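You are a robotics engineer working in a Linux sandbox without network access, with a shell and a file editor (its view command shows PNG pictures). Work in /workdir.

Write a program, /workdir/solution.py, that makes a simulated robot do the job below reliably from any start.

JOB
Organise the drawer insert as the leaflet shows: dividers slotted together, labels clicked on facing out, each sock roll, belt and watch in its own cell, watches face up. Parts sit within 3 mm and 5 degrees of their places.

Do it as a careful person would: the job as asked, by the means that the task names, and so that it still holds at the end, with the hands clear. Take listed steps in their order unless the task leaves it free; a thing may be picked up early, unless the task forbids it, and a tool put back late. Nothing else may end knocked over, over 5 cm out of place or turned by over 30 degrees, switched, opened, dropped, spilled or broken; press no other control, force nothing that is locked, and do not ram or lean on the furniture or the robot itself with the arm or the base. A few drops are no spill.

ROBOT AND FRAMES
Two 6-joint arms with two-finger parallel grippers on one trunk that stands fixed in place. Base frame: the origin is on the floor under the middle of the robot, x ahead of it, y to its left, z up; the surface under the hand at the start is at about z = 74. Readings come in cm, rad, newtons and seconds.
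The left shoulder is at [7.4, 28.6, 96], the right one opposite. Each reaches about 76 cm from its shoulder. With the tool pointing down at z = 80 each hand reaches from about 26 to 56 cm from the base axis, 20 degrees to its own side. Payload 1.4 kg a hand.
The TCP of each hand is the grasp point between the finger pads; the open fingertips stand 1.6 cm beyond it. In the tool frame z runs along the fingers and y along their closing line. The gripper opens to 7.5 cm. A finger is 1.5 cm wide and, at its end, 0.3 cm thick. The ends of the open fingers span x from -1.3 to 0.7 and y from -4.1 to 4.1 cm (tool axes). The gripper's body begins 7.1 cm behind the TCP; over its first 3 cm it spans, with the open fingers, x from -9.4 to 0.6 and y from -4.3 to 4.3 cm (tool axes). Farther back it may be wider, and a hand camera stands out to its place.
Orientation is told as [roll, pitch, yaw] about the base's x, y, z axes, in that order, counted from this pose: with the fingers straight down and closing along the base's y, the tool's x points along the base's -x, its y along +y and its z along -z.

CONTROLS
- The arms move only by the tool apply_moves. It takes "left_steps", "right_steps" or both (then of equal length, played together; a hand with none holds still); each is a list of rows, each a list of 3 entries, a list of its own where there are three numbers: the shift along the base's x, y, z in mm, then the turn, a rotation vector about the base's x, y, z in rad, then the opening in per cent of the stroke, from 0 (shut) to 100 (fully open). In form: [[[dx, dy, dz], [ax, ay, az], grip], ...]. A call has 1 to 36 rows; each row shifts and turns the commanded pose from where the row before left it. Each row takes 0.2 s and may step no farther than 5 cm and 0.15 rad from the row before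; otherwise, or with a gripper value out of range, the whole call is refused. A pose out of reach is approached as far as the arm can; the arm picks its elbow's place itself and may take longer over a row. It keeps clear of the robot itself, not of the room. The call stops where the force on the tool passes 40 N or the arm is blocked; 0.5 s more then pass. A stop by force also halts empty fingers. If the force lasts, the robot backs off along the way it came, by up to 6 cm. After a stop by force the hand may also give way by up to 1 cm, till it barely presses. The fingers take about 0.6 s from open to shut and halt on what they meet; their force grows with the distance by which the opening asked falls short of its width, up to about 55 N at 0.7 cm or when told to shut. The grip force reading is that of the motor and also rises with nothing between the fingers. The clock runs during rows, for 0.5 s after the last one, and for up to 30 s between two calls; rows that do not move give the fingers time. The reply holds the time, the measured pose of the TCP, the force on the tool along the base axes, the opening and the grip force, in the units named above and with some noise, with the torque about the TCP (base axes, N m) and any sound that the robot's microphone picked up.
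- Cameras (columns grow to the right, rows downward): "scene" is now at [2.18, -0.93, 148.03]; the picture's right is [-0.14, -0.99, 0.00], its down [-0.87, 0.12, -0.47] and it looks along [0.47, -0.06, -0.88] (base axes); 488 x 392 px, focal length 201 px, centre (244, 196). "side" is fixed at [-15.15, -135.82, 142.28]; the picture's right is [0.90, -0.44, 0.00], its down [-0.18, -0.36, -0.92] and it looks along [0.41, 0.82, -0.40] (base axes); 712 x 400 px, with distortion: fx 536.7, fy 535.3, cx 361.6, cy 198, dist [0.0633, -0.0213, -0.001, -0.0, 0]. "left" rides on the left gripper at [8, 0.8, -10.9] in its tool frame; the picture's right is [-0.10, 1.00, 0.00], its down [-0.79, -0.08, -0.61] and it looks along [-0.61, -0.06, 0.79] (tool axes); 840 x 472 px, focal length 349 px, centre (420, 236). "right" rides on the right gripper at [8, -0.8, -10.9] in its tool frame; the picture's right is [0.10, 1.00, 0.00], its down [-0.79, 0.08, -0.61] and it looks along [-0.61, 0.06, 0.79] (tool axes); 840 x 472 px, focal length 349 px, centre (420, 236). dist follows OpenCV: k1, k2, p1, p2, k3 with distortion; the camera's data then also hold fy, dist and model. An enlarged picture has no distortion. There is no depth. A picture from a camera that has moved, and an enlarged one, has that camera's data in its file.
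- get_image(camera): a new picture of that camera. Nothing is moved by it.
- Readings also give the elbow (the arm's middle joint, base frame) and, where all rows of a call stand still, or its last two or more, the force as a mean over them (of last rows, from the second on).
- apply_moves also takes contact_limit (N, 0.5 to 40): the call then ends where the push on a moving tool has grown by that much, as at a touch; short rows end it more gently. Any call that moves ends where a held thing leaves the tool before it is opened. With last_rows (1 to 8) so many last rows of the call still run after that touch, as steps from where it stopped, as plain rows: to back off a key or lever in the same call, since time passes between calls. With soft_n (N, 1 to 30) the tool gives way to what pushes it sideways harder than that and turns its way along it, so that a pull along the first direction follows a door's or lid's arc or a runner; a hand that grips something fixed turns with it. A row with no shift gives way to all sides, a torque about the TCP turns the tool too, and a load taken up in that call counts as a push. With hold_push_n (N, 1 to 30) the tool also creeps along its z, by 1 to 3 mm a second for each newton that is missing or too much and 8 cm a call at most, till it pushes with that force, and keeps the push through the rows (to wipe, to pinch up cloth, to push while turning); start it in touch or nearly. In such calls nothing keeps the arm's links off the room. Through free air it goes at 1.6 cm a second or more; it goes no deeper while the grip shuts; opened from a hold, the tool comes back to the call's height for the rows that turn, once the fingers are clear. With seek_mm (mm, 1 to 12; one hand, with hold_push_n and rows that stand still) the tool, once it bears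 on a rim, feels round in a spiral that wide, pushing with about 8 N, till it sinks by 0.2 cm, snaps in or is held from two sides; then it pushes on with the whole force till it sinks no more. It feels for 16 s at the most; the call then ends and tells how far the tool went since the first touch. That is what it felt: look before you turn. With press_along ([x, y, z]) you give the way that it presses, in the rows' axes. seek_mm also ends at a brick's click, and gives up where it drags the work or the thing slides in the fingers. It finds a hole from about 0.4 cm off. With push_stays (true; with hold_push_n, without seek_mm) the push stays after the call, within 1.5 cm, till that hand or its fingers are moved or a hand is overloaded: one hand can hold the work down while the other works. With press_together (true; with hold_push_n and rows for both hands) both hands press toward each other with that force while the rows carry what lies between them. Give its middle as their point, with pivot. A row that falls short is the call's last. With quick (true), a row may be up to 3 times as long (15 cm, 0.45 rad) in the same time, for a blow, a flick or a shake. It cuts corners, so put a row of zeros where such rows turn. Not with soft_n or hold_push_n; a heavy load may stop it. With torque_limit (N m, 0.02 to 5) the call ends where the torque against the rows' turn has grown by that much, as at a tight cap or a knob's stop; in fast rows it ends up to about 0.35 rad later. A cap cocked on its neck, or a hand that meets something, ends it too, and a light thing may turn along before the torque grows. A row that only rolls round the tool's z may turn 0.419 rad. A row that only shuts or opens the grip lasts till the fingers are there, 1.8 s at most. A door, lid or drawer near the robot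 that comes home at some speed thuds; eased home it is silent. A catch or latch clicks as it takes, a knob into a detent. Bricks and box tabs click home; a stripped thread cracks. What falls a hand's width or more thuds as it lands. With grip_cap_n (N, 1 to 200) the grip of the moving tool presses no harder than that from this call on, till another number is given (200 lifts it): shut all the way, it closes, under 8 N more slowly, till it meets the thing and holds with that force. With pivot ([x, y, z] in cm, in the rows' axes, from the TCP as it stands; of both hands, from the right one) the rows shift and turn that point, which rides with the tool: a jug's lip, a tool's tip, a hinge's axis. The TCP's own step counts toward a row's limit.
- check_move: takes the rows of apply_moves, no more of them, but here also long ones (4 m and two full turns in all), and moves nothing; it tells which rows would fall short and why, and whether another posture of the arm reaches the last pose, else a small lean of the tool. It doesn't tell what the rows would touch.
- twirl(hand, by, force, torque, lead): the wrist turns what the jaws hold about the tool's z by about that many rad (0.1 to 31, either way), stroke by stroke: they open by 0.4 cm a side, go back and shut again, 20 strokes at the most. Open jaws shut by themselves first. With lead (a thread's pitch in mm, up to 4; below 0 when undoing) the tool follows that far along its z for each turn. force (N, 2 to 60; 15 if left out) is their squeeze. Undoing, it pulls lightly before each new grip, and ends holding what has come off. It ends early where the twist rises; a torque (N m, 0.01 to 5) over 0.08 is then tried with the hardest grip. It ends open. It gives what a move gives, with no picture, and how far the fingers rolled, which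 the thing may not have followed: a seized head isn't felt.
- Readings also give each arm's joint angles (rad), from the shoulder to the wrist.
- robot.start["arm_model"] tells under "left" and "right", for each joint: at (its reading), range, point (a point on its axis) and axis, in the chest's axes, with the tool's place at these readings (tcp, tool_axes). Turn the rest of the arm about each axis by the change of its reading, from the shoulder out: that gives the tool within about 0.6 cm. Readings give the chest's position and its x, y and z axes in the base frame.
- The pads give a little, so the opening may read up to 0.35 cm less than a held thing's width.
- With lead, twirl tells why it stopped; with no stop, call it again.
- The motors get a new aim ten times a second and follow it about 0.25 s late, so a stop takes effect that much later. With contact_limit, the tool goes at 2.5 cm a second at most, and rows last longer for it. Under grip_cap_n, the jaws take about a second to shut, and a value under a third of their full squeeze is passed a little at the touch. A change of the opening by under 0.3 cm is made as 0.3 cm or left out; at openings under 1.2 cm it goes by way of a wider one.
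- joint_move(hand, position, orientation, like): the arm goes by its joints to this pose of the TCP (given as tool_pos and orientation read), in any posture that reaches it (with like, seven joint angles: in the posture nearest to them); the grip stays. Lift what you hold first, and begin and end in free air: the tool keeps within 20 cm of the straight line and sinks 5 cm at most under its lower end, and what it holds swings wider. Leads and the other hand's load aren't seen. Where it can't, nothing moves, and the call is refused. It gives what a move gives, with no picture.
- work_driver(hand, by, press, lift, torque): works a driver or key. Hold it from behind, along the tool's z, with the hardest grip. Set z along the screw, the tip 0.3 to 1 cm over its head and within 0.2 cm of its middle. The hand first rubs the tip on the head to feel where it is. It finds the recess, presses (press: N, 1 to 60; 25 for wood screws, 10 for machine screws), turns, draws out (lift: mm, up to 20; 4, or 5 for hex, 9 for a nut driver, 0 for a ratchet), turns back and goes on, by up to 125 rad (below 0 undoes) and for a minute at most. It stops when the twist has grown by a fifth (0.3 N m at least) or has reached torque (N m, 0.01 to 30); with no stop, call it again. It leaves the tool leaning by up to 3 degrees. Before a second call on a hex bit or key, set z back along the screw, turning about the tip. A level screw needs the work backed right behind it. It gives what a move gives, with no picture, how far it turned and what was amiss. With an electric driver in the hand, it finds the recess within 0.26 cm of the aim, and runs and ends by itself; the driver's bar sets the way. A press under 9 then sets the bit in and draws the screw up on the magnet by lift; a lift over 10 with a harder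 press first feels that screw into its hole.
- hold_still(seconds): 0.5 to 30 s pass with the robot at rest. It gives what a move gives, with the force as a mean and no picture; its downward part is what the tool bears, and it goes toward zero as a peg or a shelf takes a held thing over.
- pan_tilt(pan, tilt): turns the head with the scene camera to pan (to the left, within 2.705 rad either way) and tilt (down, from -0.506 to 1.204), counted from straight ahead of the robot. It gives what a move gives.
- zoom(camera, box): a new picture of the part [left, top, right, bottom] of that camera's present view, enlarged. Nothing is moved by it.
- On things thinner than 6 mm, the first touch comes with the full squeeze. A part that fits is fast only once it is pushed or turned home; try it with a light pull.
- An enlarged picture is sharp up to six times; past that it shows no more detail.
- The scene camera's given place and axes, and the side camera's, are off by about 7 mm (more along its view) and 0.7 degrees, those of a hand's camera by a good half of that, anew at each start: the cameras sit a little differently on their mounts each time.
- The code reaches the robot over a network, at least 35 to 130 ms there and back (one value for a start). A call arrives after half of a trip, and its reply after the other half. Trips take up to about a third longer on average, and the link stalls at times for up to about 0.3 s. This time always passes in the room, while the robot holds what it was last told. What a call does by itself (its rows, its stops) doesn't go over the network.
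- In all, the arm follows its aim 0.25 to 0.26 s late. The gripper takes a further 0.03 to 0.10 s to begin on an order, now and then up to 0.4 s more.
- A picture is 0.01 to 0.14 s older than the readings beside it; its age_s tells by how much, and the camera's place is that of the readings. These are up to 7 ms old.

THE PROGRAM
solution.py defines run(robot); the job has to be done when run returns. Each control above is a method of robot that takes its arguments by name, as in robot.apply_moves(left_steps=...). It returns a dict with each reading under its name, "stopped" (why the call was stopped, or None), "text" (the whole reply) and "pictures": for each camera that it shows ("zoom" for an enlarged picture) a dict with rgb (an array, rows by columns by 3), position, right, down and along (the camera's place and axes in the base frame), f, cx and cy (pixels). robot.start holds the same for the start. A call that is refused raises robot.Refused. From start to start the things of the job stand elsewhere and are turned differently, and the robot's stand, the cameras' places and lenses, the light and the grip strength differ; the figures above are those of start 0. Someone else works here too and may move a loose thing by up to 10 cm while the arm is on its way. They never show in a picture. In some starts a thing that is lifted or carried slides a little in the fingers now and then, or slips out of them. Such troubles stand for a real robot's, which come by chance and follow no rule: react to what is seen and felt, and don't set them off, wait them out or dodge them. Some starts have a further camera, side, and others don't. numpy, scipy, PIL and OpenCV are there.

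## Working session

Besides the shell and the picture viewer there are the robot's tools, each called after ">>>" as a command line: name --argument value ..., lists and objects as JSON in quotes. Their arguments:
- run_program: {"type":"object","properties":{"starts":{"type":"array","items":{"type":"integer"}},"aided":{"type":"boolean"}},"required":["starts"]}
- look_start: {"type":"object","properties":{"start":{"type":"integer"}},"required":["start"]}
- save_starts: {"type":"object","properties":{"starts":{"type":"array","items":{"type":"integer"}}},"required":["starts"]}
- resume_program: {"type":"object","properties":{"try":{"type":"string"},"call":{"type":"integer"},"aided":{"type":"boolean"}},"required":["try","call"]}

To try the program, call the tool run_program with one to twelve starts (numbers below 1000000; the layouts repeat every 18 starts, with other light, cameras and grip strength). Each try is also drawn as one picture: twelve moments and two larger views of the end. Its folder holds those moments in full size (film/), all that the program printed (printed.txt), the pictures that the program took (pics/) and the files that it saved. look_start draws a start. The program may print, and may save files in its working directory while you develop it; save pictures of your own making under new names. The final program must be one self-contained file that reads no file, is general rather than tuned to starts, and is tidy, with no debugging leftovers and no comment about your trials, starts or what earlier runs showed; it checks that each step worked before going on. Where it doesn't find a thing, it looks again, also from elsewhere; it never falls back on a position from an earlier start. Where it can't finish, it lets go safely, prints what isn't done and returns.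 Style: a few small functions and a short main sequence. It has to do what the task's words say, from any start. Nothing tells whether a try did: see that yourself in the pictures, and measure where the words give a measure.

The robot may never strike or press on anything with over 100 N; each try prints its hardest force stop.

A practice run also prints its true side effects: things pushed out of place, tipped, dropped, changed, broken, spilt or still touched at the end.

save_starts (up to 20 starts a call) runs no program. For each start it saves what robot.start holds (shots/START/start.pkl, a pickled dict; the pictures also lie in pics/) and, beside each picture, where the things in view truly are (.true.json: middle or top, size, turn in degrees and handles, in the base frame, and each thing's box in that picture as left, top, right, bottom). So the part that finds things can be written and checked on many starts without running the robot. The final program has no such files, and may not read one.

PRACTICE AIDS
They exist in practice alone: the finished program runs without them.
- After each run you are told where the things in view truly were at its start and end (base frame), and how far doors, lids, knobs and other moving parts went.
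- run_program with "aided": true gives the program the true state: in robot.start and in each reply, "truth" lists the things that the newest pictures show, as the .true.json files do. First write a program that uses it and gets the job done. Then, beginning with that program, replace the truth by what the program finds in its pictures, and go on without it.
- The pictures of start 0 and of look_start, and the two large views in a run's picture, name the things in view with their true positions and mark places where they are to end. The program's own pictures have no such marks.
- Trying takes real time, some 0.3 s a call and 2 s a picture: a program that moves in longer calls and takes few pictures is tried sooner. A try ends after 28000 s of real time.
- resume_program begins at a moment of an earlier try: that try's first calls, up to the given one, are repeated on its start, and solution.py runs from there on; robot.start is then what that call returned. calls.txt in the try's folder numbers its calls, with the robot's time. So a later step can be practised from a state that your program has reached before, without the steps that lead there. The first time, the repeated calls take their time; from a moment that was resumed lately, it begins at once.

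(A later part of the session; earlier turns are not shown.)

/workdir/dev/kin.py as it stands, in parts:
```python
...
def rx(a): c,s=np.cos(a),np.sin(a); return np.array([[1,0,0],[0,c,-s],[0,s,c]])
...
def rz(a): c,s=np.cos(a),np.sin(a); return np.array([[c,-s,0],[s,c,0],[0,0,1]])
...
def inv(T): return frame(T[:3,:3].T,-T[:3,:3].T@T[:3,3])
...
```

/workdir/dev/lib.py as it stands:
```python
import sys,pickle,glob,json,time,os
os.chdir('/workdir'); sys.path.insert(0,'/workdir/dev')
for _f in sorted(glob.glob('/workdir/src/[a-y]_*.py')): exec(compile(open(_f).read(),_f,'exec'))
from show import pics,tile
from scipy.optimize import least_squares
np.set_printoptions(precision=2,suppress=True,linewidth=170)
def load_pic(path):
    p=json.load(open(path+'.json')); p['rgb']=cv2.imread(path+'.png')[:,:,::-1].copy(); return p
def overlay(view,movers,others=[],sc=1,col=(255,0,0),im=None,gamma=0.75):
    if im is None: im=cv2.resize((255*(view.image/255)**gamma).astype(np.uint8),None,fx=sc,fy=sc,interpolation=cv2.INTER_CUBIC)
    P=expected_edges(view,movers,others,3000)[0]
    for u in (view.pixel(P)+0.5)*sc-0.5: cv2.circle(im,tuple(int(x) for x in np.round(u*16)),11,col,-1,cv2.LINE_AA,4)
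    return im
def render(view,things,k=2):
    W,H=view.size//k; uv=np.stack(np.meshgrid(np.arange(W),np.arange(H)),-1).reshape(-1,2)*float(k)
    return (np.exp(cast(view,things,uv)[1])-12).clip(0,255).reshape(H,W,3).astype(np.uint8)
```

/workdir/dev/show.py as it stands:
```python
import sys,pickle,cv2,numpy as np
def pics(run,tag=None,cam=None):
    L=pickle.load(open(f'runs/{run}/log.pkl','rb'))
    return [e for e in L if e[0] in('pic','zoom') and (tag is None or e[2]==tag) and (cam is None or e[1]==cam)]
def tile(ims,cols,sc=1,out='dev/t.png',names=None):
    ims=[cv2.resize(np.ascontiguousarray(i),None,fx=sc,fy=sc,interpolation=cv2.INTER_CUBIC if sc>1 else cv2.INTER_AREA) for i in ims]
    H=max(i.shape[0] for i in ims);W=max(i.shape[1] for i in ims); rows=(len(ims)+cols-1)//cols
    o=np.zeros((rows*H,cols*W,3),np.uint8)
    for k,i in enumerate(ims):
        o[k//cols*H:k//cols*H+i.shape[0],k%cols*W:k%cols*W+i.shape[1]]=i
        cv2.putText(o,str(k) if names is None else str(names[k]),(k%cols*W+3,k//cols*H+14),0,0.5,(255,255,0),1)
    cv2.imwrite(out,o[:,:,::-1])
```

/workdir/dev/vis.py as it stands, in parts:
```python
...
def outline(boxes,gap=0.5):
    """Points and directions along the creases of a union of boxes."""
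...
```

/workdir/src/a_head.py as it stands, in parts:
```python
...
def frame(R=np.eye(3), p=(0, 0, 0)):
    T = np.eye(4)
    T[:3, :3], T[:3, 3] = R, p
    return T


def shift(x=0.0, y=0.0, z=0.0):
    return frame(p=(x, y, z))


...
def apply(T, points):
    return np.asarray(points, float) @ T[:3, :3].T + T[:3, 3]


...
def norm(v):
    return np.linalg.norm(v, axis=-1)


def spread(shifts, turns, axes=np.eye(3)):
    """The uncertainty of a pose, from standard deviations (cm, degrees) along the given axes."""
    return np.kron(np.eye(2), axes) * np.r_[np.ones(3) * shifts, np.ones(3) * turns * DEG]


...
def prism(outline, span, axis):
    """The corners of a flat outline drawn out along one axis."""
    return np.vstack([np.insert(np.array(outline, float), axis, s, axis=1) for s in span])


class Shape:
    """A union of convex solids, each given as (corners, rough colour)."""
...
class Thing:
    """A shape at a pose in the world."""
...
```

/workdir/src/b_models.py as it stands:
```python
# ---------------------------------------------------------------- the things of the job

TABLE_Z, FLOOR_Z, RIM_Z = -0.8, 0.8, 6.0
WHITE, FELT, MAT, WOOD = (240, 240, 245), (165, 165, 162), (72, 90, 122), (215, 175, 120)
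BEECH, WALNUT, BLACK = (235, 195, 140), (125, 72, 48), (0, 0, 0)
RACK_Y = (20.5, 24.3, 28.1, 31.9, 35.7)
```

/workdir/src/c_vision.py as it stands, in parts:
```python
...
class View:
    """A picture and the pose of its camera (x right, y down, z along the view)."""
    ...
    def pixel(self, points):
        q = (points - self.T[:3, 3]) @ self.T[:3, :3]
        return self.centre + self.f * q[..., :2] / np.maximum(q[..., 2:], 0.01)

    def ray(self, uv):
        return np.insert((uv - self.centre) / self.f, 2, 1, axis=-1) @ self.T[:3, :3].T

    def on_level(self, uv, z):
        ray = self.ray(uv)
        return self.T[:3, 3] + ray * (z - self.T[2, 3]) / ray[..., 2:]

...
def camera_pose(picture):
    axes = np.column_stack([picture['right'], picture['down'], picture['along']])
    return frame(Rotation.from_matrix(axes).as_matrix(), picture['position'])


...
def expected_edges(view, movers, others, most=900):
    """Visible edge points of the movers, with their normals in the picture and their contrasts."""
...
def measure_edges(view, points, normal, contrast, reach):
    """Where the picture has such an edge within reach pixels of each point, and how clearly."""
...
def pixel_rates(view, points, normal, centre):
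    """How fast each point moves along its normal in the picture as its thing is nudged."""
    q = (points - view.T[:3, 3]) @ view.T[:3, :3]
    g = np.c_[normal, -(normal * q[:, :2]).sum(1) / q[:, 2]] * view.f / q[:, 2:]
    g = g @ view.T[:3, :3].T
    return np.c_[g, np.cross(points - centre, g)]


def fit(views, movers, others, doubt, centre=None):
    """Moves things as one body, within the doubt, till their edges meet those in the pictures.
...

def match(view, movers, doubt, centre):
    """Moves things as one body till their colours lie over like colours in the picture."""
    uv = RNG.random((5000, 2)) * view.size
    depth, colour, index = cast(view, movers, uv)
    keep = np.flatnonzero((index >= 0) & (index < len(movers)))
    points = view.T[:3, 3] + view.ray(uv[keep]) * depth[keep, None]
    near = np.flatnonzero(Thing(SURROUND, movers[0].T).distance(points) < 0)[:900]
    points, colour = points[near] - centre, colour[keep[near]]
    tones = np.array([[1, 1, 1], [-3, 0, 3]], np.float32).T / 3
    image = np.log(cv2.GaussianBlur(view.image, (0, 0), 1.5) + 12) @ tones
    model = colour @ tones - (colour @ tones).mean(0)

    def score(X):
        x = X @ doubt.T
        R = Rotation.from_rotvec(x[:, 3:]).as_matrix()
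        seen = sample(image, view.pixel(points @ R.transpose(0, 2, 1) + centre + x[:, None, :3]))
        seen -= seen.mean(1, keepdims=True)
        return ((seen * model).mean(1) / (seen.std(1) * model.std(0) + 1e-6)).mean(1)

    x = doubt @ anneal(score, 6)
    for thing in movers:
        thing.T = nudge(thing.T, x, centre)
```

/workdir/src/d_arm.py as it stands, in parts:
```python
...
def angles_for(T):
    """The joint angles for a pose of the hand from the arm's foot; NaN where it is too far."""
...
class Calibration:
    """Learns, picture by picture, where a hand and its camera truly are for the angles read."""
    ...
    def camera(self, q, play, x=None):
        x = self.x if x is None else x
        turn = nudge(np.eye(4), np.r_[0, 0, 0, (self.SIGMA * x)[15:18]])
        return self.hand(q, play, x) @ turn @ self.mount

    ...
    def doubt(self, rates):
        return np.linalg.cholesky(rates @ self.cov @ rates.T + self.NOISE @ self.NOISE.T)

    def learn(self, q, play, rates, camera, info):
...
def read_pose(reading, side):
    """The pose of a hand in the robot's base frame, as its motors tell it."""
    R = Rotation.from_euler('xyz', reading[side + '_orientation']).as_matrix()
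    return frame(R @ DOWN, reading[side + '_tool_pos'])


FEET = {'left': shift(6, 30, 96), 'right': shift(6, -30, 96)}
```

```bash
cd /workdir; cat > dev/models0.py <<'E'
K=dict(mx0=-14.,mx1=19.,my0=-44.,my1=44.,inset=0.15,sx=2.,sdx=10.,st=0.45,sy0=39.,sy1=43.6,sh=3.,bl=11.,bs=8.5,bw=1.,b0=0.25,b1=0.85,bh=1.,
       r0=0.25,r1=0.6,rd=0.6,rh=4.8,rc=0.5,rt=0.05,p0=2.3,p1=2.7,p2=2.7,ph=0.4,rim=6.,floor=0.8,ox=13.,ix=12.,oy=16.,iy=15.,nw=0.25,nd=2.,nc=0.3,ry=20.5,rdy=3.8,dh=4.)
def kit_shape(k):
    k=type('K',(),k); S=[(box((k.mx0,k.mx1),(k.my0,k.my1),(-0.8,-0.02)),WOOD),(box((k.mx0+k.inset,k.mx1-k.inset),(k.my0+k.inset,k.my1-k.inset),(-0.1,0)),MAT)]
    S+=[(box((-12.5,12.5),(-15.5,15.5),(0,k.floor)),FELT)]
    for s in (-1,1):
        S+=[(box((s*k.ix,s*k.ox),(-k.oy,k.oy),(0,k.rim)),WHITE),(box((-k.ox,k.ox),(s*k.iy,s*k.oy),(0,k.rim)),WHITE)]
        for t in (-1,1):
            rib=lambda c:[(c+t*k.r0,k.floor),(c+t*k.r1,k.floor),(c+t*k.r1,k.rh),(c+t*(k.r1-k.rt),k.rh),(c+t*k.r0,k.rh-k.rc)]
            S+=[(prism(rib(y),(s*k.ix,s*(k.ix-k.rd)),0),WHITE) for y in (-7.5,0,7.5)]+[(prism(rib(x),(s*k.iy,s*(k.iy-k.rd)),1),WHITE) for x in (-4,4)]
            for i in range(5):
                y=k.ry+k.rdy*i; x=2+s*(k.bl if i<2 else k.bs); S.append((box((x-k.bw,x+k.bw),(y+t*k.b0,y+t*k.b1),(0,k.bh)),BEECH))
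        S+=[(prism([(y+s*k.p0,k.rim),(y+s*k.p1,k.rim),(y+s*k.p2,k.rim+k.ph)],(-k.ox,-k.ix),0),WHITE) for y in (7.5,-3.75,-11.25)]
    S+=[(box((k.sx+i*k.sdx-k.st,k.sx+i*k.sdx+k.st),(k.sy0,k.sy1),(0,k.sh)),BEECH) for i in (-1,0,1)]
    for i in range(5):
        L=14.95 if i<2 else 11.95; y=k.ry+k.rdy*i; S.append((box((2-L,2+L),(y-.2,y+.2),(0,k.dh)),WALNUT if i<2 else BEECH))
    return Shape(S)
SURROUND=Shape([(box((-17,22),(-48,48),(-2,8)),WOOD)])
TABLE=Thing(Shape([(box((-17.5,50),(-60,60),(-3,-0.8)),WOOD)],100))
G=dict(xa=0.3,za=1.3,xb=-0.95,zb=1.6,t0=0.22,zk=-1.4,tk=0.65,xk=-3.1,tb=2.3,zc=-5.4,xc=-7.,ti=0.25,xt=0.3)
def finger_shape(g):
    g=type('G',(),g); ti=lambda z:g.ti*(1.4-z)/7
    ring=lambda z,x0,x1,t:[(x,y,z) for x in (x0,x1) for y in (ti(z),t)]
    tip=[(x,y,z) for x,z in ((g.xa,g.za),(g.xb,g.zb)) for y in (0,g.t0)]
    a,b,c=ring(g.zk,g.xk,g.xt,g.tk),ring(g.zc,g.xc,g.xt,g.tb),ring(-6.6,-9.4,g.xt,g.tb)
    return Shape([(np.array(p),BLACK) for p in (tip+a,a+b,b+c)],0.25)
BODY=Shape([(box((-9.4,0.9),(-4.8,4.8),(-8.6,-6.4)),BLACK)])
def gripper(T,w,F):
    m=Shape([(c*[1,-1,1],p) for c,p in F.solids],0.25)
    return [Thing(F,T@shift(0,w/2,0)),Thing(m,T@shift(0,-w/2,0)),Thing(BODY,T)]
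def fit_dims(build,k,names,views,others=[],reaches=(6,4,3,2),sig=0.3,nuis=spread(0.02,0.05),verbose=True):
    """build(k) -> list over views of lists of things"""
    from scipy.spatial import cKDTree
    k=dict(k); n=len(names)
    for reach in reaches:
        base=build(k); pert=[build({**k,a:k[a]+1e-3}) for a in names]; H=np.eye(n)/sig**2; g=np.zeros(n); res=[]
        allp=lambda ts:np.vstack([apply(t.T,t.shape.points) for t in ts])
        for i,v in enumerate(views):
            P,N,C=expected_edges(v,base[i],others,2500)
            if len(P)<6: continue
            e,cl=measure_edges(v,P,N,C,reach); r=((e-v.pixel(P))*N).sum(1); R=pixel_rates(v,P,N,v.T[:3,3])
            J=[]
            for p in pert:
                Q=allp(p[i]); d=Q[cKDTree(Q).query(P)[1]]-P; d[norm(d)>0.01]=0; J.append((R[:,:3]*d).sum(1)/1e-3)
            J=np.array(J).T; w=cl/(1+(r/(0.4*reach))**2)*0.2/0.4**2; Jn=R@nuis
            Hn=np.linalg.inv((Jn.T*w)@Jn+np.eye(6)); B=(J.T*w)@Jn
            H+=(J.T*w)@J-B@Hn@B.T; g+=J.T@(w*r)-B@Hn@(Jn.T@(w*r)); res.append(abs(r[cl>.5]))
        d=np.linalg.solve(H,g)
        for a,x in zip(names,d): k[a]+=x
    if verbose: print('med',np.median(np.concatenate(res)).round(2),', '.join('%s=%.2f(%.2f)'%(a,k[a],s) for a,s in zip(names,np.sqrt(np.diag(np.linalg.inv(H))))))
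    return k
def tool_view(p,r,h): return View(p,inv(read_pose(r,h))@camera_pose(p))
E
cat > dev/t1.py <<'E'
exec(open('dev/lib.py').read()); exec(open('dev/models0.py').read())
L=pickle.load(open('runs/007_start8/log.pkl','rb'))
F=[e for e in L if e[0] in('pic','zoom') and e[2] in('fing','fingz')]
V=[tool_view(e[3],e[4],'left') for e in F]; W=[e[4]['left_width'] for e in F]
BG=Thing(Shape([(box((-100,100),(-100,100),(20,21)),WHITE)],100),frame(rx(np.pi),(0,0,41)))
def build(g):
    f=finger_shape(g); return [gripper(np.eye(4),w,f)[:2] for w in W]
for v in V: v.cover=[Thing(BODY)]
t=time.time(); g=fit_dims(build,G,list(G),V,[BG],(10,8,6,4,3,2,2),nuis=spread(1e-3,1e-3)); print(time.time()-t)
B=build(g); pickle.dump(g,open('dev/g.pkl','wb'))
tile([overlay(V[i],B[i],[BG],gamma=.5)[:,100:740] for i in (0,1,5,6)],2,1.2)
E
python3 dev/t1.py
```

```text
med 0.49 xa=0.17(0.01), za=1.21(0.02), xb=-1.10(0.03), zb=1.46(0.02), t0=0.22(0.01), zk=-1.52(0.02), tk=0.67(0.01), xk=-3.31(0.03), tb=2.36(0.01), zc=-5.51(0.02), xc=-5.63(0.13), ti=0.05(0.01), xt=0.23(0.01)
1.9022459983825684
```

View /workdir/dev/t.png

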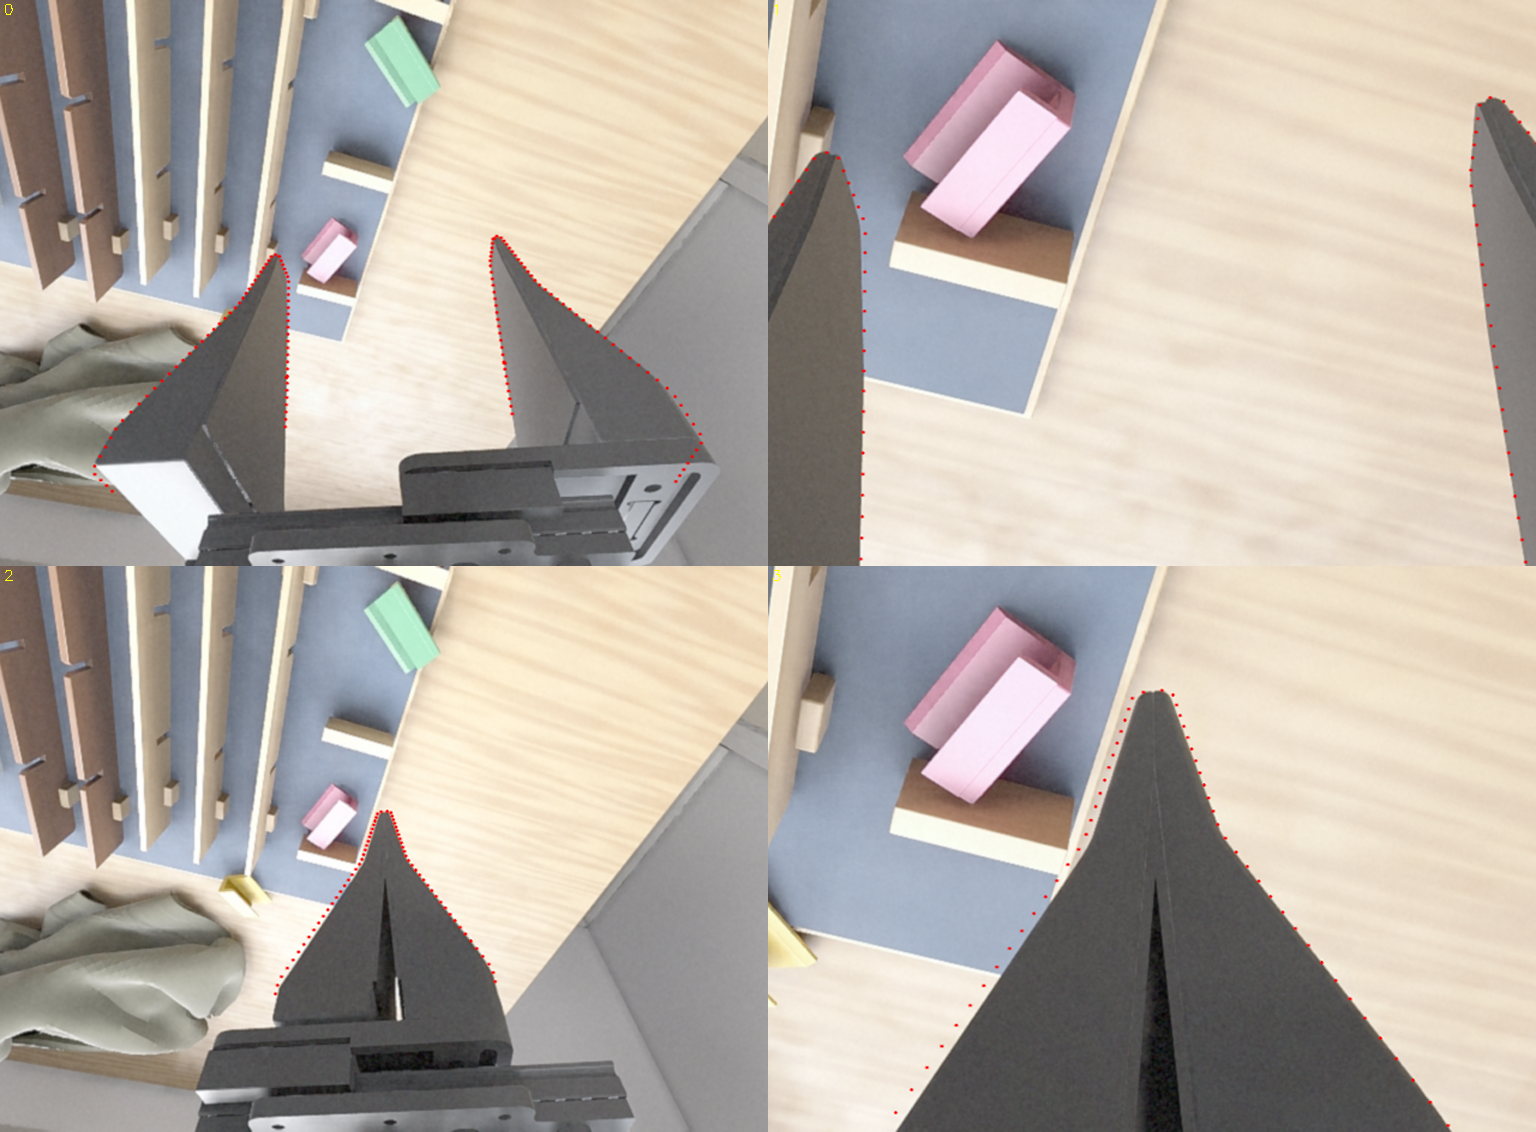

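```bash
cd /workdir; cat > dev/t1.py <<'E'
exec(open('dev/lib.py').read()); exec(open('dev/models0.py').read())
L=pickle.load(open('runs/007_start8/log.pkl','rb'))
F=[e for e in L if e[0] in('pic','zoom') and e[2] in('fing','fingz') and e[4]['left_width']>1]
V=[tool_view(e[3],e[4],'left') for e in F]; W=[e[4]['left_width'] for e in F]; T8=V[0].T
BG=Thing(Shape([(box((-100,100),(-100,100),(20,21)),WHITE)],100),frame(rx(np.pi),(0,0,41)))
g=pickle.load(open('dev/g.pkl','rb')); g.update(y=0,rx=0,rz=0,xc=-6.)
def build(g):
    f=finger_shape(g); return [gripper(frame(rx(g['rx']/10)@rz(g['rz']/10),(0,g['y'],0)),w,f)[:2] for w in W]
for v in V: v.cover=[Thing(Shape([(box((-9.4,1.2),(-8,8),(-8.6,-5.)),BLACK)]))]
g=fit_dims(build,g,[a for a in g if a not in('xc',)],V,[BG],(4,3,2,2,2),nuis=spread(1e-3,1e-3))
f=finger_shape(g); X=[]
for s in range(18):
    d=pickle.load(open(f'shots/{s}/start.pkl','rb'))
    for h in FEET:
        v=tool_view(d['pictures'][h],d,h); v.cover=V[0].cover; B=gripper(np.eye(4),d[h+'_width'],f)[:2]; T0=B[0].T
        for r in (1,1,.3): sh,info=fit([v],B,[BG],spread(0.5*r,0.4*r),np.zeros(3))
        X.append(np.r_[gap(np.eye(4),B[0].T@inv(T0))*[1,1,1,57,57,57],sh])
X=np.array(X); print(X[:12]); ok=X[:,6]>0.7; print(ok.sum(),X[ok].mean(0),X[ok].std(0))
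E
python3 dev/t1.py
```

```text
med 0.22 xa=0.03(0.01), za=1.38(0.02), xb=-1.15(0.02), zb=1.36(0.02), t0=0.29(0.01), zk=-1.37(0.04), tk=0.74(0.01), xk=-3.36(0.05), tb=2.46(0.12), zc=-5.46(0.28), ti=0.06(0.02), xt=0.11(0.02), y=0.01(0.00), rx=0.10(0.01), rz=0.10(0.01)
[[ 0.31 -0.1   0.27 -0.04  0.12 -0.02  0.99]
 [ 0.68 -0.19 -0.51 -0.49 -0.09  0.3   0.97]
 [ 0.08  0.26  0.83 -0.36  0.33 -0.21  0.85]
 [ 0.16 -0.21  0.9  -1.17 -0.47  0.39  0.62]
 [ 0.65 -0.09  0.6   0.46  0.75 -0.01  0.96]
 [ 0.56 -0.14 -0.69 -3.61  3.4   1.47  0.39]
 [ 0.4  -0.25  0.13 -0.12  0.39 -0.42  0.95]
 [ 0.46  0.4   0.04 -0.78  0.18 -0.07  0.8 ]
 [ 0.72  0.42 -0.82 -0.49 -0.12  0.08  0.97]
 [ 0.26  0.06  0.34  0.18  0.08  0.21  0.69]
 [ 1.03 -0.04 -0.19 -1.46  1.66  1.57  0.55]
 [ 0.12 -0.14  0.56 -0.03  0.6   0.05  0.93]]
27 [ 0.43 -0.02  0.08 -0.12  0.1  -0.03  0.88] [0.34 0.23 0.49 0.32 0.26 0.26 0.08]
```

```bash
cd /workdir; python3 - <<'E'
import re
s=open('src/c_vision.py').read()
a=s.index("    keep = np.flatnonzero((index >= 0) & (index < len(movers)))"); b=s.index("    tones = ")
s=s[:a]+'''    keep = np.flatnonzero((index >= 0) & (index < len(movers)))[:900]
    points = view.T[:3, 3] + view.ray(uv[keep]) * depth[keep, None] - centre
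    colour = colour[keep]
'''+s[b:]
s=s.replace("uv = RNG.random((5000, 2)) * view.size","outline = view.pixel(np.vstack([apply(t.T, t.shape.corners) for t in movers]))\n    uv = RNG.uniform(*np.clip([outline.min(0), outline.max(0)], 0, view.size), size=(2500, 2))")
s=s.replace("def match(view, movers, doubt, centre):","def match(view, movers, doubt, centre, tones=((1, 1, 1), (-1, 0, 1))):").replace("    tones = np.array([[1, 1, 1], [-3, 0, 3]], np.float32).T / 3\n","    tones = np.float32(tones).T\n")
open('src/c_vision.py','w').write(s)
E
cat >> src/b_models.py <<'E'


def finger(side):
    """One finger, with its inner face at y = 0: a thin blade and the wedge behind it."""
    tip = box((-0.72, 0.46), (0, 0.29 * side), (1.52,))
    waist = box((-2.93, 0.54), (0.02 * side, 0.74 * side), (-1.22,))
    root = box((-5.9, 0.54), (0.06 * side, 2.46 * side), (-5.3,))
    return Shape([(np.vstack([tip, waist]), BLACK), (np.vstack([waist, root]), BLACK)], 0.25)


FINGERS = finger(-1), finger(1)
PALM = Shape([(np.vstack([box((-6.2, 1.1), (-6.4, 6.4), (-5.0,)),
                          box((-9.4, 1.1), (-6.4, 6.4), (-6.4, -8.8))]), BLACK)], 0.8)
WRIST_PARTS = Shape([(box((-8, -0.8), (-3.6, 3.6), (-21, -8.8)), BLACK),
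                     (box((-0.8, 9.8), (-2.1, 2.1), (-12.8, -9.8)), BLACK)], 0.8)
BACKDROP = Shape([(box((-9, 3), (-9, 9), (1.6, 1.61)), WHITE)], 50)


def hand_parts(T, width):
    return [Thing(FINGERS[0], T @ shift(y=-width / 2)), Thing(FINGERS[1], T @ shift(y=width / 2)),
            Thing(PALM, T)]
E
cat >> src/d_arm.py <<'E'


def find_mount(picture, reading, side):
    """Where a hand's camera sits on it, from the outline of the fingers in its picture."""
    view = View(picture, inv(read_pose(reading, side)) @ camera_pose(picture))
    *parts, palm = hand_parts(np.eye(4), reading[side + '_width'])
    parts, view.cover = [Thing(BACKDROP)] + parts, [palm]
    match(view, parts, spread(0.5, 0), np.zeros(3), tones=[(1, 1, 1)])
    share, _ = fit([view], parts, [], spread(0.2, 0.3))
    return inv(parts[0].T) @ view.T, share
E
python3 - <<'E'
s=open('/workdir/dev/models0.py').read()
s=s.replace("S=[(box((k.mx0","S=[(box((-17.5,24),(-54,54),(-0.81,-0.8)),WOOD),(box((k.mx0")
open('/workdir/dev/models0.py','w').write(s)
E
cat > dev/cal8.py <<'E'
def history(L,h):
    """play state at each logged picture"""
    play=np.zeros(6); q0=None; out={}
    for e in L:
        if e[0]=='move' and e[1]==h:
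            q=angles_for(inv(FEET[h])@read_pose(e[3],h))
            if q0 is not None: play=np.clip(play+(q-q0)/(0.15*DEG),-1,1)
            q0=q
        elif e[0] in('pic','zoom'): out[id(e)]=play
    return out
def observe(cal,e,h,play,kit,learn=True):
    q=angles_for(inv(FEET[h])@read_pose(e[4],h)); T=cal.camera(q,play); v=View(e[3],T); v.cover=hand_parts(T@inv(cal.mount),e[4][h+'_width'])
    rates=cal.rates(q,play); doubt=cal.doubt(rates); K_=[Thing(kit)]; c=T[:3,3]
    blur=norm(pixel_rates(v,apply(T,[[0,0,28.]]*2),np.eye(2),c)@doubt).max()
    if blur>4: match(v,K_,doubt,c); doubt=spread(0.4,0.5)
    sh,info=fit([v],K_,[],doubt*1.5,c); X=inv(K_[0].T); v.T=X@T
    for t in v.cover: t.T=X@t.T
    err=apply(v.T@inv(cal.mount),[0,0,0])-apply(T@inv(cal.mount),[0,0,0])
    if learn and sh>0.45: cal.learn(q,play,rates,v.T,info)
    return v,sh,blur,err
E
cat > dev/t1.py <<'E'
exec(open('dev/lib.py').read()); exec(open('dev/models0.py').read()); exec(open('dev/cal8.py').read())
L=pickle.load(open('runs/006_start8/log.pkl','rb')); kit=kit_shape(K); out=[]; cals={}
for h in FEET:
    P=[e for e in L if e[0]=='pic' and e[1]==h]; H=history(L,h)
    ms=[find_mount(e[3],e[4],h) for e in P[:6]]; print(np.array([np.r_[m[:3,3],s] for m,s in ms]))
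    cal=Calibration(shift(-35,-6.5,-74.8)@FEET[h],max(ms,key=lambda m:m[1])[0]); cals[h]=cal
    for e in P:
        t=time.time(); v,sh,blur,err=observe(cal,e,h,H[id(e)],kit); out.append((h,e[2],v)); print(e[2],'share %.2f blur %.1f'%(sh,blur),(err*10).round(1),'%.1fs'%(time.time()-t))
    p=cal.SIGMA*cal.x; print(p[:6]/DEG,p[6:9],p[9:12]/DEG,p[12:15],p[15:18]/DEG,p[18:24]/DEG,p[24:]/DEG)
pickle.dump((out,cals),open('dev/v8.pkl','wb'))
E
python3 dev/t1.py
```

```text
[[  8.44   0.72 -10.89   0.94]
 [  8.45   0.71 -10.9    1.  ]
 [  8.44   0.74 -10.92   0.98]
 [  8.44   0.72 -10.92   0.98]
 [  8.42   0.66 -10.92   0.86]
 [  8.46   0.72 -10.9    0.96]]
cal share 0.58 blur 46.1 [-8.4 10.1 -5.4] 0.8s
cal share 0.73 blur 5.3 [6.7 3.1 2.3] 0.9s
cal share 0.53 blur 2.8 [-2.7  0.3 -2.8] 0.1s
cal share 0.64 blur 2.9 [ 0.5 -1.2  0.8] 0.1s
cal share 0.67 blur 2.2 [-0.9 -1.4 -0.8] 0.1s
cal share 0.66 blur 1.3 [-0.1  0.6  1.6] 0.1s
cal share 0.68 blur 1.2 [0.4 0.4 2.9] 0.1s
cal share 0.64 blur 1.0 [0.7 0.1 1.1] 0.1s
cal share 0.70 blur 1.3 [-0.6 -0.4  1.5] 0.1s
cal share 0.62 blur 1.2 [ 0.6 -0.3 -1. ] 0.1s
cal share 0.67 blur 0.9 [ 0.6  0.4 -0.5] 0.1s
cal share 0.65 blur 0.8 [-0.8  1.1 -0. ] 0.1s
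cal share 0.70 blur 0.8 [ 0.5 -0.4  0.4] 0.1s
cal share 0.62 blur 0.9 [-0.2  0.4  0.2] 0.1s
cal share 0.59 blur 0.8 [ 0.1 -0.3  0.6] 0.1s
cal share 0.65 blur 0.8 [ 0.2  0.3 -0.1] 0.1s
lab share 0.69 blur 2.2 [-1.8 -0.4 -0.6] 0.1s
lab share 0.74 blur 1.1 [-0.6  1.   0.4] 0.1s
lab share 0.77 blur 1.0 [-0.6  0.1  0.7] 0.1s
lab share 0.55 blur 0.8 [ 1.2  0.5 -1.2] 0.1s
lab share 0.56 blur 0.9 [ 0.6 -0.3 -0.7] 0.1s
lab share 0.77 blur 0.8 [0.5 0.  0.2] 0.1s
lab share 0.63 blur 0.7 [-0.5 -0.3  0.1] 0.1s
rib share 0.58 blur 0.7 [-0.1 -0.1  0.4] 0.1s
rib share 0.48 blur 0.8 [ 0.3 -0.8 -1. ] 0.1s
rib share 0.68 blur 0.7 [-0.5 -0.1  0.2] 0.1s
rib share 0.56 blur 0.8 [-1.2  0.6  0.1] 0.1s
[ 1.03 -0.23  0.66  2.47 -1.12  1.18] [ 0.47  0.56 -0.61] [ 0.22 -1.29 -0.44] [ 0.02 -0.02 -0.11] [-0.33  0.49 -0.03] [ 0.    0.06 -0.04  0.53 -0.1   0.  ] [-0.14 -0.04  0.01 -0.09 -0.08 -0.04]
[[  7.01  -0.63 -10.31   0.96]
 [  7.02  -0.61 -10.32   0.98]
 [  7.01  -0.62 -10.31   0.93]
 [  7.    -0.66 -10.32   0.95]
 [  7.03  -0.61 -10.3    0.95]
 [  7.02  -0.6  -10.31   0.84]]
cal share 0.24 blur 38.8 [-10.7   9.9 -12.3] 0.7s
cal share 0.26 blur 42.8 [-9.3 -3.  41.6] 0.9s
cal share 0.45 blur 47.2 [-24.3   0.7   8.5] 0.7s
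cal share 0.43 blur 4.1 [ 7.7 11.  -1.2] 0.8s
cal share 0.22 blur 3.9 [-4.8  8.7 -1.1] 0.1s
cal share 0.24 blur 5.9 [-15.5  11.6 -12.8] 0.9s
cal share 0.59 blur 5.1 [14.2  6.3 -4. ] 0.8s
cal share 0.48 blur 3.0 [ 1.   1.3 -3.1] 0.1s
cal share 0.38 blur 3.1 [ 9.8  3.  -1.4] 0.1s
cal share 0.16 blur 3.1 [1.8 3.5 0.5] 0.1s
cal share 0.52 blur 3.6 [ 2.6 -1.6 -5.6] 0.1s
cal share 0.43 blur 2.5 [ 6.2 -0.1  3. ] 0.1s
cal share 0.51 blur 2.3 [9.8 3.8 2.5] 0.1s
cal share 0.54 blur 2.5 [-0.4 -1.3 -4.2] 0.1s
cal share 0.66 blur 2.0 [-0.1 -2.1  0.1] 0.1s
cal share 0.36 blur 2.0 [ 5.7 -0.6 -1.4] 0.1s
[-0.17  1.01  0.37 -1.11 -2.86  2.03] [-2.62  1.34  0.81] [ 0.74 -2.31 -0.07] [ 0.17 -0.19 -0.07] [-0.89 -0.09  0.23] [ 0.    0.09  0.11  1.17 -0.14 -0.04] [ 0.01  0.04 -0.   -0.02 -0.    0.24]
```

```bash
cd /workdir; cat > dev/t1.py <<'E'
exec(open('dev/lib.py').read()); exec(open('dev/models0.py').read()); exec(open('dev/cal8.py').read())
out,cals=pickle.load(open('dev/v8.pkl','rb')); V=[o[2] for o in out if o[0]=='left']; cal=cals['left']
L=pickle.load(open('runs/007_start8/log.pkl','rb')); H=history(L,'left'); kit=kit_shape(K); Z=[]
for e in L:
    if e[0]=='pic' and e[2] in('lab','rib'): v,sh,blur,err=observe(cal,e,'left',H[id(e)],kit); V.append(v); print(e[2],'%.2f'%sh,(err*10).round(1),end='; ')
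    if e[0]=='zoom' and e[2] in('labz','ribz'): z=View(e[3],v.T); z.cover=v.cover; V.append(z); Z.append((e[2],z,v))
pickle.dump(Z,open('dev/z8.pkl','wb'))
names=[a for a in K if a not in('ry','rdy','dh','ox','oy','nw','nd','nc','my0')]
k=fit_dims(lambda k:[[Thing(kit_shape(k))]]*len(V),K,names,V,[],(8,6,4,3,2,2),nuis=spread(0.1,0.2)); pickle.dump(k,open('dev/k.pkl','wb'))
kit=[Thing(kit_shape(k))]
tile([overlay(z,kit,col=(255,0,0)) for t,z,v in [Z[i] for i in (2,5,10,12,13,14)]],2,1)
E
python3 dev/t1.py
```

```text
lab 0.74 [ 0.  -0.1  0.5]; lab 0.68 [ 0.4 -1.5 -0.9]; lab 0.58 [ 0.7 -0.  -0.4]; lab 0.69 [ 0.2  0.7 -0.7]; lab 0.74 [ 0.2 -0.1  0.2]; lab 0.74 [ 0.4  0.8 -0.2]; lab 0.72 [ 0.9  1.  -0.4]; lab 0.74 [-0.4  0.8 -0.1]; lab 0.70 [0.7 0.8 0.3]; rib 0.60 [-0.   0.2  0.2]; rib 0.70 [ 0.5 -0.4  0.3]; rib 0.60 [ 0.3 -0.2 -0.2]; rib 0.46 [0.6 0.1 0.4]; rib 0.69 [ 0.3 -0.5 -0.2]; rib 0.52 [ 0.1  0.6 -0.3]; med 0.36 mx0=-14.13(0.00), mx1=18.94(0.01), my1=44.02(0.00), inset=0.28(0.00), sx=1.99(0.00), sdx=10.03(0.00), st=0.44(0.00), sy0=38.92(0.00), sy1=43.50(0.00), sh=2.40(0.00), bl=11.01(0.00), bs=8.52(0.00), bw=0.78(0.00), b0=0.31(0.00), b1=0.86(0.00), bh=1.37(0.00), r0=0.43(0.00), r1=0.65(0.00), rd=0.61(0.00), rh=4.40(0.00), rc=0.03(0.01), rt=0.21(0.00), p0=2.37(0.01), p1=2.68(0.01), p2=2.72(0.01), ph=0.43(0.01), rim=5.97(0.00), floor=0.80(0.06), ix=12.03(0.00), iy=14.99(0.00)
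```

View /workdir/dev/t.png

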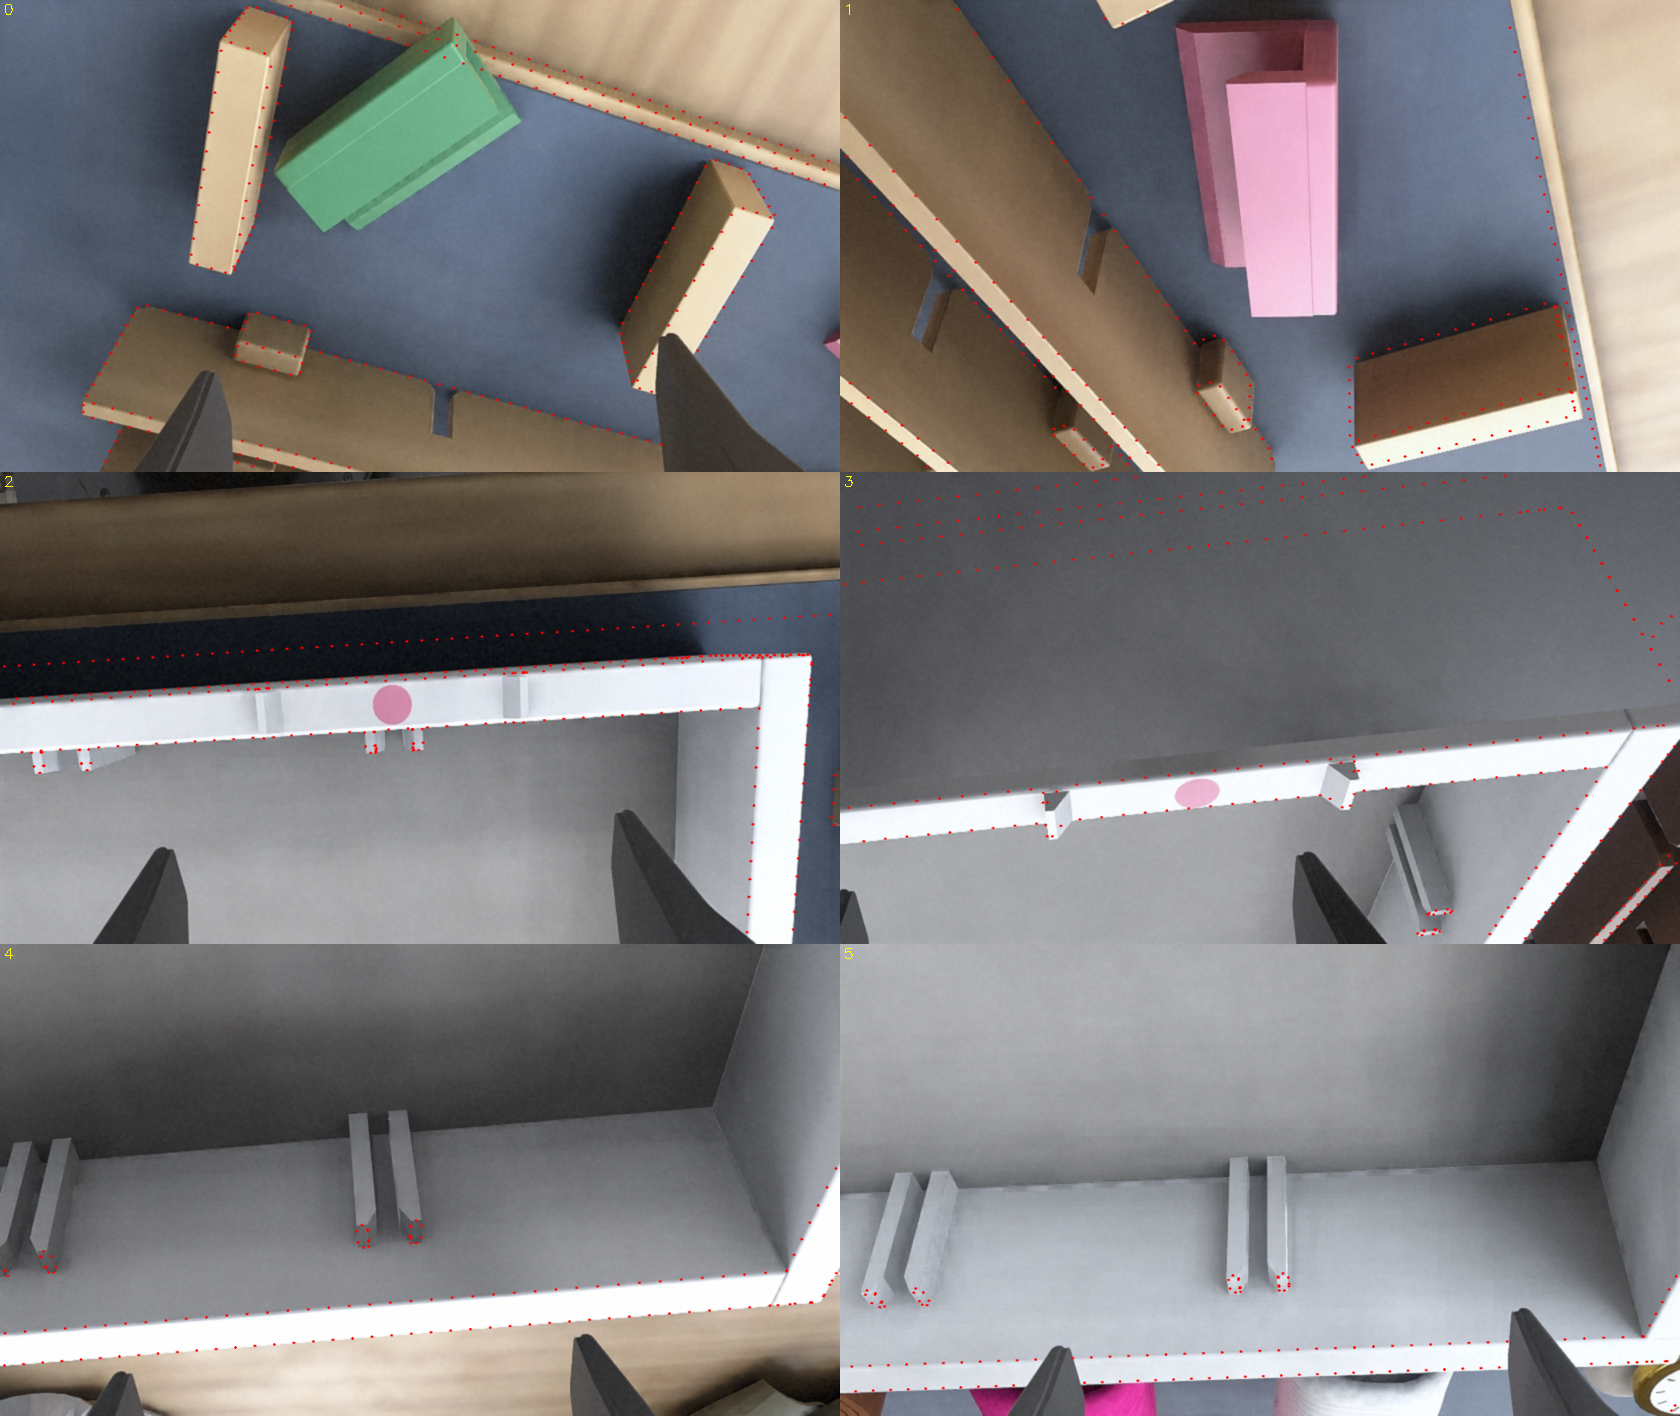

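```bash
cd /workdir; cat > dev/t1.py <<'E'
exec(open('dev/lib.py').read()); exec(open('dev/models0.py').read()); exec(open('dev/cal8.py').read())
out,cals=pickle.load(open('dev/v8.pkl','rb')); V=[o[2] for o in out if o[1]=='lab']
p=load_pic('runs/004_start0/pics/005_scene'); s=View(p,camera_pose(p))
for z in (86,88,90):
    print(z,s.on_level(np.array([[130,330],[540,358],[78,457]])/1.25,z).round(1).tolist(),(V[5].on_level(np.array([[0,113.],[170,472]]),z-74.8)+[35.5,6,74.8]).round(1).tolist(),(V[4].on_level(np.array([[0,183.],[112,207],[183,472]]),z-74.8)+[35.5,6,74.8]).round(1).tolist())
k=pickle.load(open('dev/k.pkl','rb')); k.update(mx0=-15,r0=.24,rc=.5,rt=.22,inset=.2,rim=6,ix=12,iy=15,floor=.8)
L=pickle.load(open('runs/006_start8/log.pkl','rb')); L7=pickle.load(open('runs/007_start8/log.pkl','rb')); h='left'
for it in range(2):
    kit=kit_shape(k); cal=Calibration(shift(-35,-6.5,-74.8)@FEET[h],cals[h].mount); V=[]; Z=[]; E=[]
    for LL in (L,L7):
        H=history(LL,h)
        for e in LL:
            if e[0]=='pic' and e[1]==h and e[2] in('cal','lab','rib'): v,sh,blur,err=observe(cal,e,h,H[id(e)],kit); V.append(v); E.append(np.r_[err*10,sh])
            if e[0]=='zoom' and e[2] in('labz','ribz'): z=View(e[3],v.T); z.cover=v.cover; V.append(z); Z.append((e[2],z,v))
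    E=np.array(E); print(E[:3],np.sqrt((E[8:]**2).mean(0)))
    names=[a for a in K if a not in('ry','rdy','dh','ox','oy','nw','nd','nc','my0','r0','rc','floor')]
    k=fit_dims(lambda k:[[Thing(kit_shape(k))]]*len(V),k,names,V,[],(6,4,3,2,2),nuis=spread(0.1,0.2))
pickle.dump(k,open('dev/k.pkl','wb')); pickle.dump(Z,open('dev/z8.pkl','wb'))
R=[o[2] for o in out if o[0]=='right']
tile([overlay(v,[Thing(kit)]) for v in R[:6]],3,0.75)
E
python3 dev/t1.py
```

```text
86 [[15.9, 43.5, 86.0], [14.7, -53.2, 86.0], [-7.9, 43.3, 86.0]] [[19.4, 31.2, 86.0], [14.0, -5.0, 86.0]] [[19.0, 49.5, 86.0], [22.0, 49.6, 86.0], [20.8, 24.8, 86.0]]
88 [[15.5, 42.1, 88.0], [14.3, -51.4, 88.0], [-7.5, 42.0, 88.0]] [[21.9, 32.1, 88.0], [17.4, 1.9, 88.0]] [[21.6, 51.5, 88.0], [23.8, 51.6, 88.0], [22.9, 33.0, 88.0]]
90 [[15.1, 40.7, 90.0], [13.9, -49.7, 90.0], [-7.2, 40.6, 90.0]] [[24.3, 33.1, 90.0], [20.8, 8.8, 90.0]] [[24.1, 53.6, 90.0], [25.6, 53.6, 90.0], [25.0, 41.2, 90.0]]
[[-9.4  17.95 -8.06  0.47]
 [ 8.26 -4.64  5.45  0.8 ]
 [ 0.51  0.61  3.    0.17]] [0.46 0.34 0.4  0.78]
med 0.3 mx0=-15.05(0.00), mx1=18.99(0.00), my1=44.04(0.00), inset=0.31(0.00), sx=1.99(0.00), sdx=10.03(0.00), st=0.44(0.00), sy0=38.92(0.00), sy1=43.51(0.00), sh=2.40(0.00), bl=11.01(0.00), bs=8.51(0.00), bw=0.77(0.00), b0=0.31(0.00), b1=0.86(0.00), bh=1.38(0.00), r1=0.65(0.00), rd=0.61(0.00), rh=4.40(0.00), rt=0.22(0.00), p0=2.44(0.01), p1=2.67(0.01), p2=2.71(0.00), ph=0.42(0.01), rim=5.97(0.00), ix=12.03(0.00), iy=14.99(0.00)
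[[-5.14 14.61 -3.47  0.72]
 [ 4.3  -1.02 -1.27  0.89]
 [-1.47 -1.09  0.02  0.58]] [0.45 0.35 0.42 0.8 ]
med 0.22 mx0=-15.08(0.00), mx1=19.01(0.00), my1=44.08(0.00), inset=0.35(0.00), sx=1.99(0.00), sdx=10.03(0.00), st=0.44(0.00), sy0=38.92(0.00), sy1=43.51(0.00), sh=2.40(0.00), bl=11.01(0.00), bs=8.51(0.00), bw=0.77(0.00), b0=0.31(0.00), b1=0.86(0.00), bh=1.38(0.00), r1=0.65(0.00), rd=0.61(0.00), rh=4.42(0.00), rt=0.22(0.00), p0=2.44(0.01), p1=2.68(0.01), p2=2.69(0.00), ph=0.39(0.01), rim=5.97(0.00), ix=12.03(0.00), iy=14.99(0.00)
```

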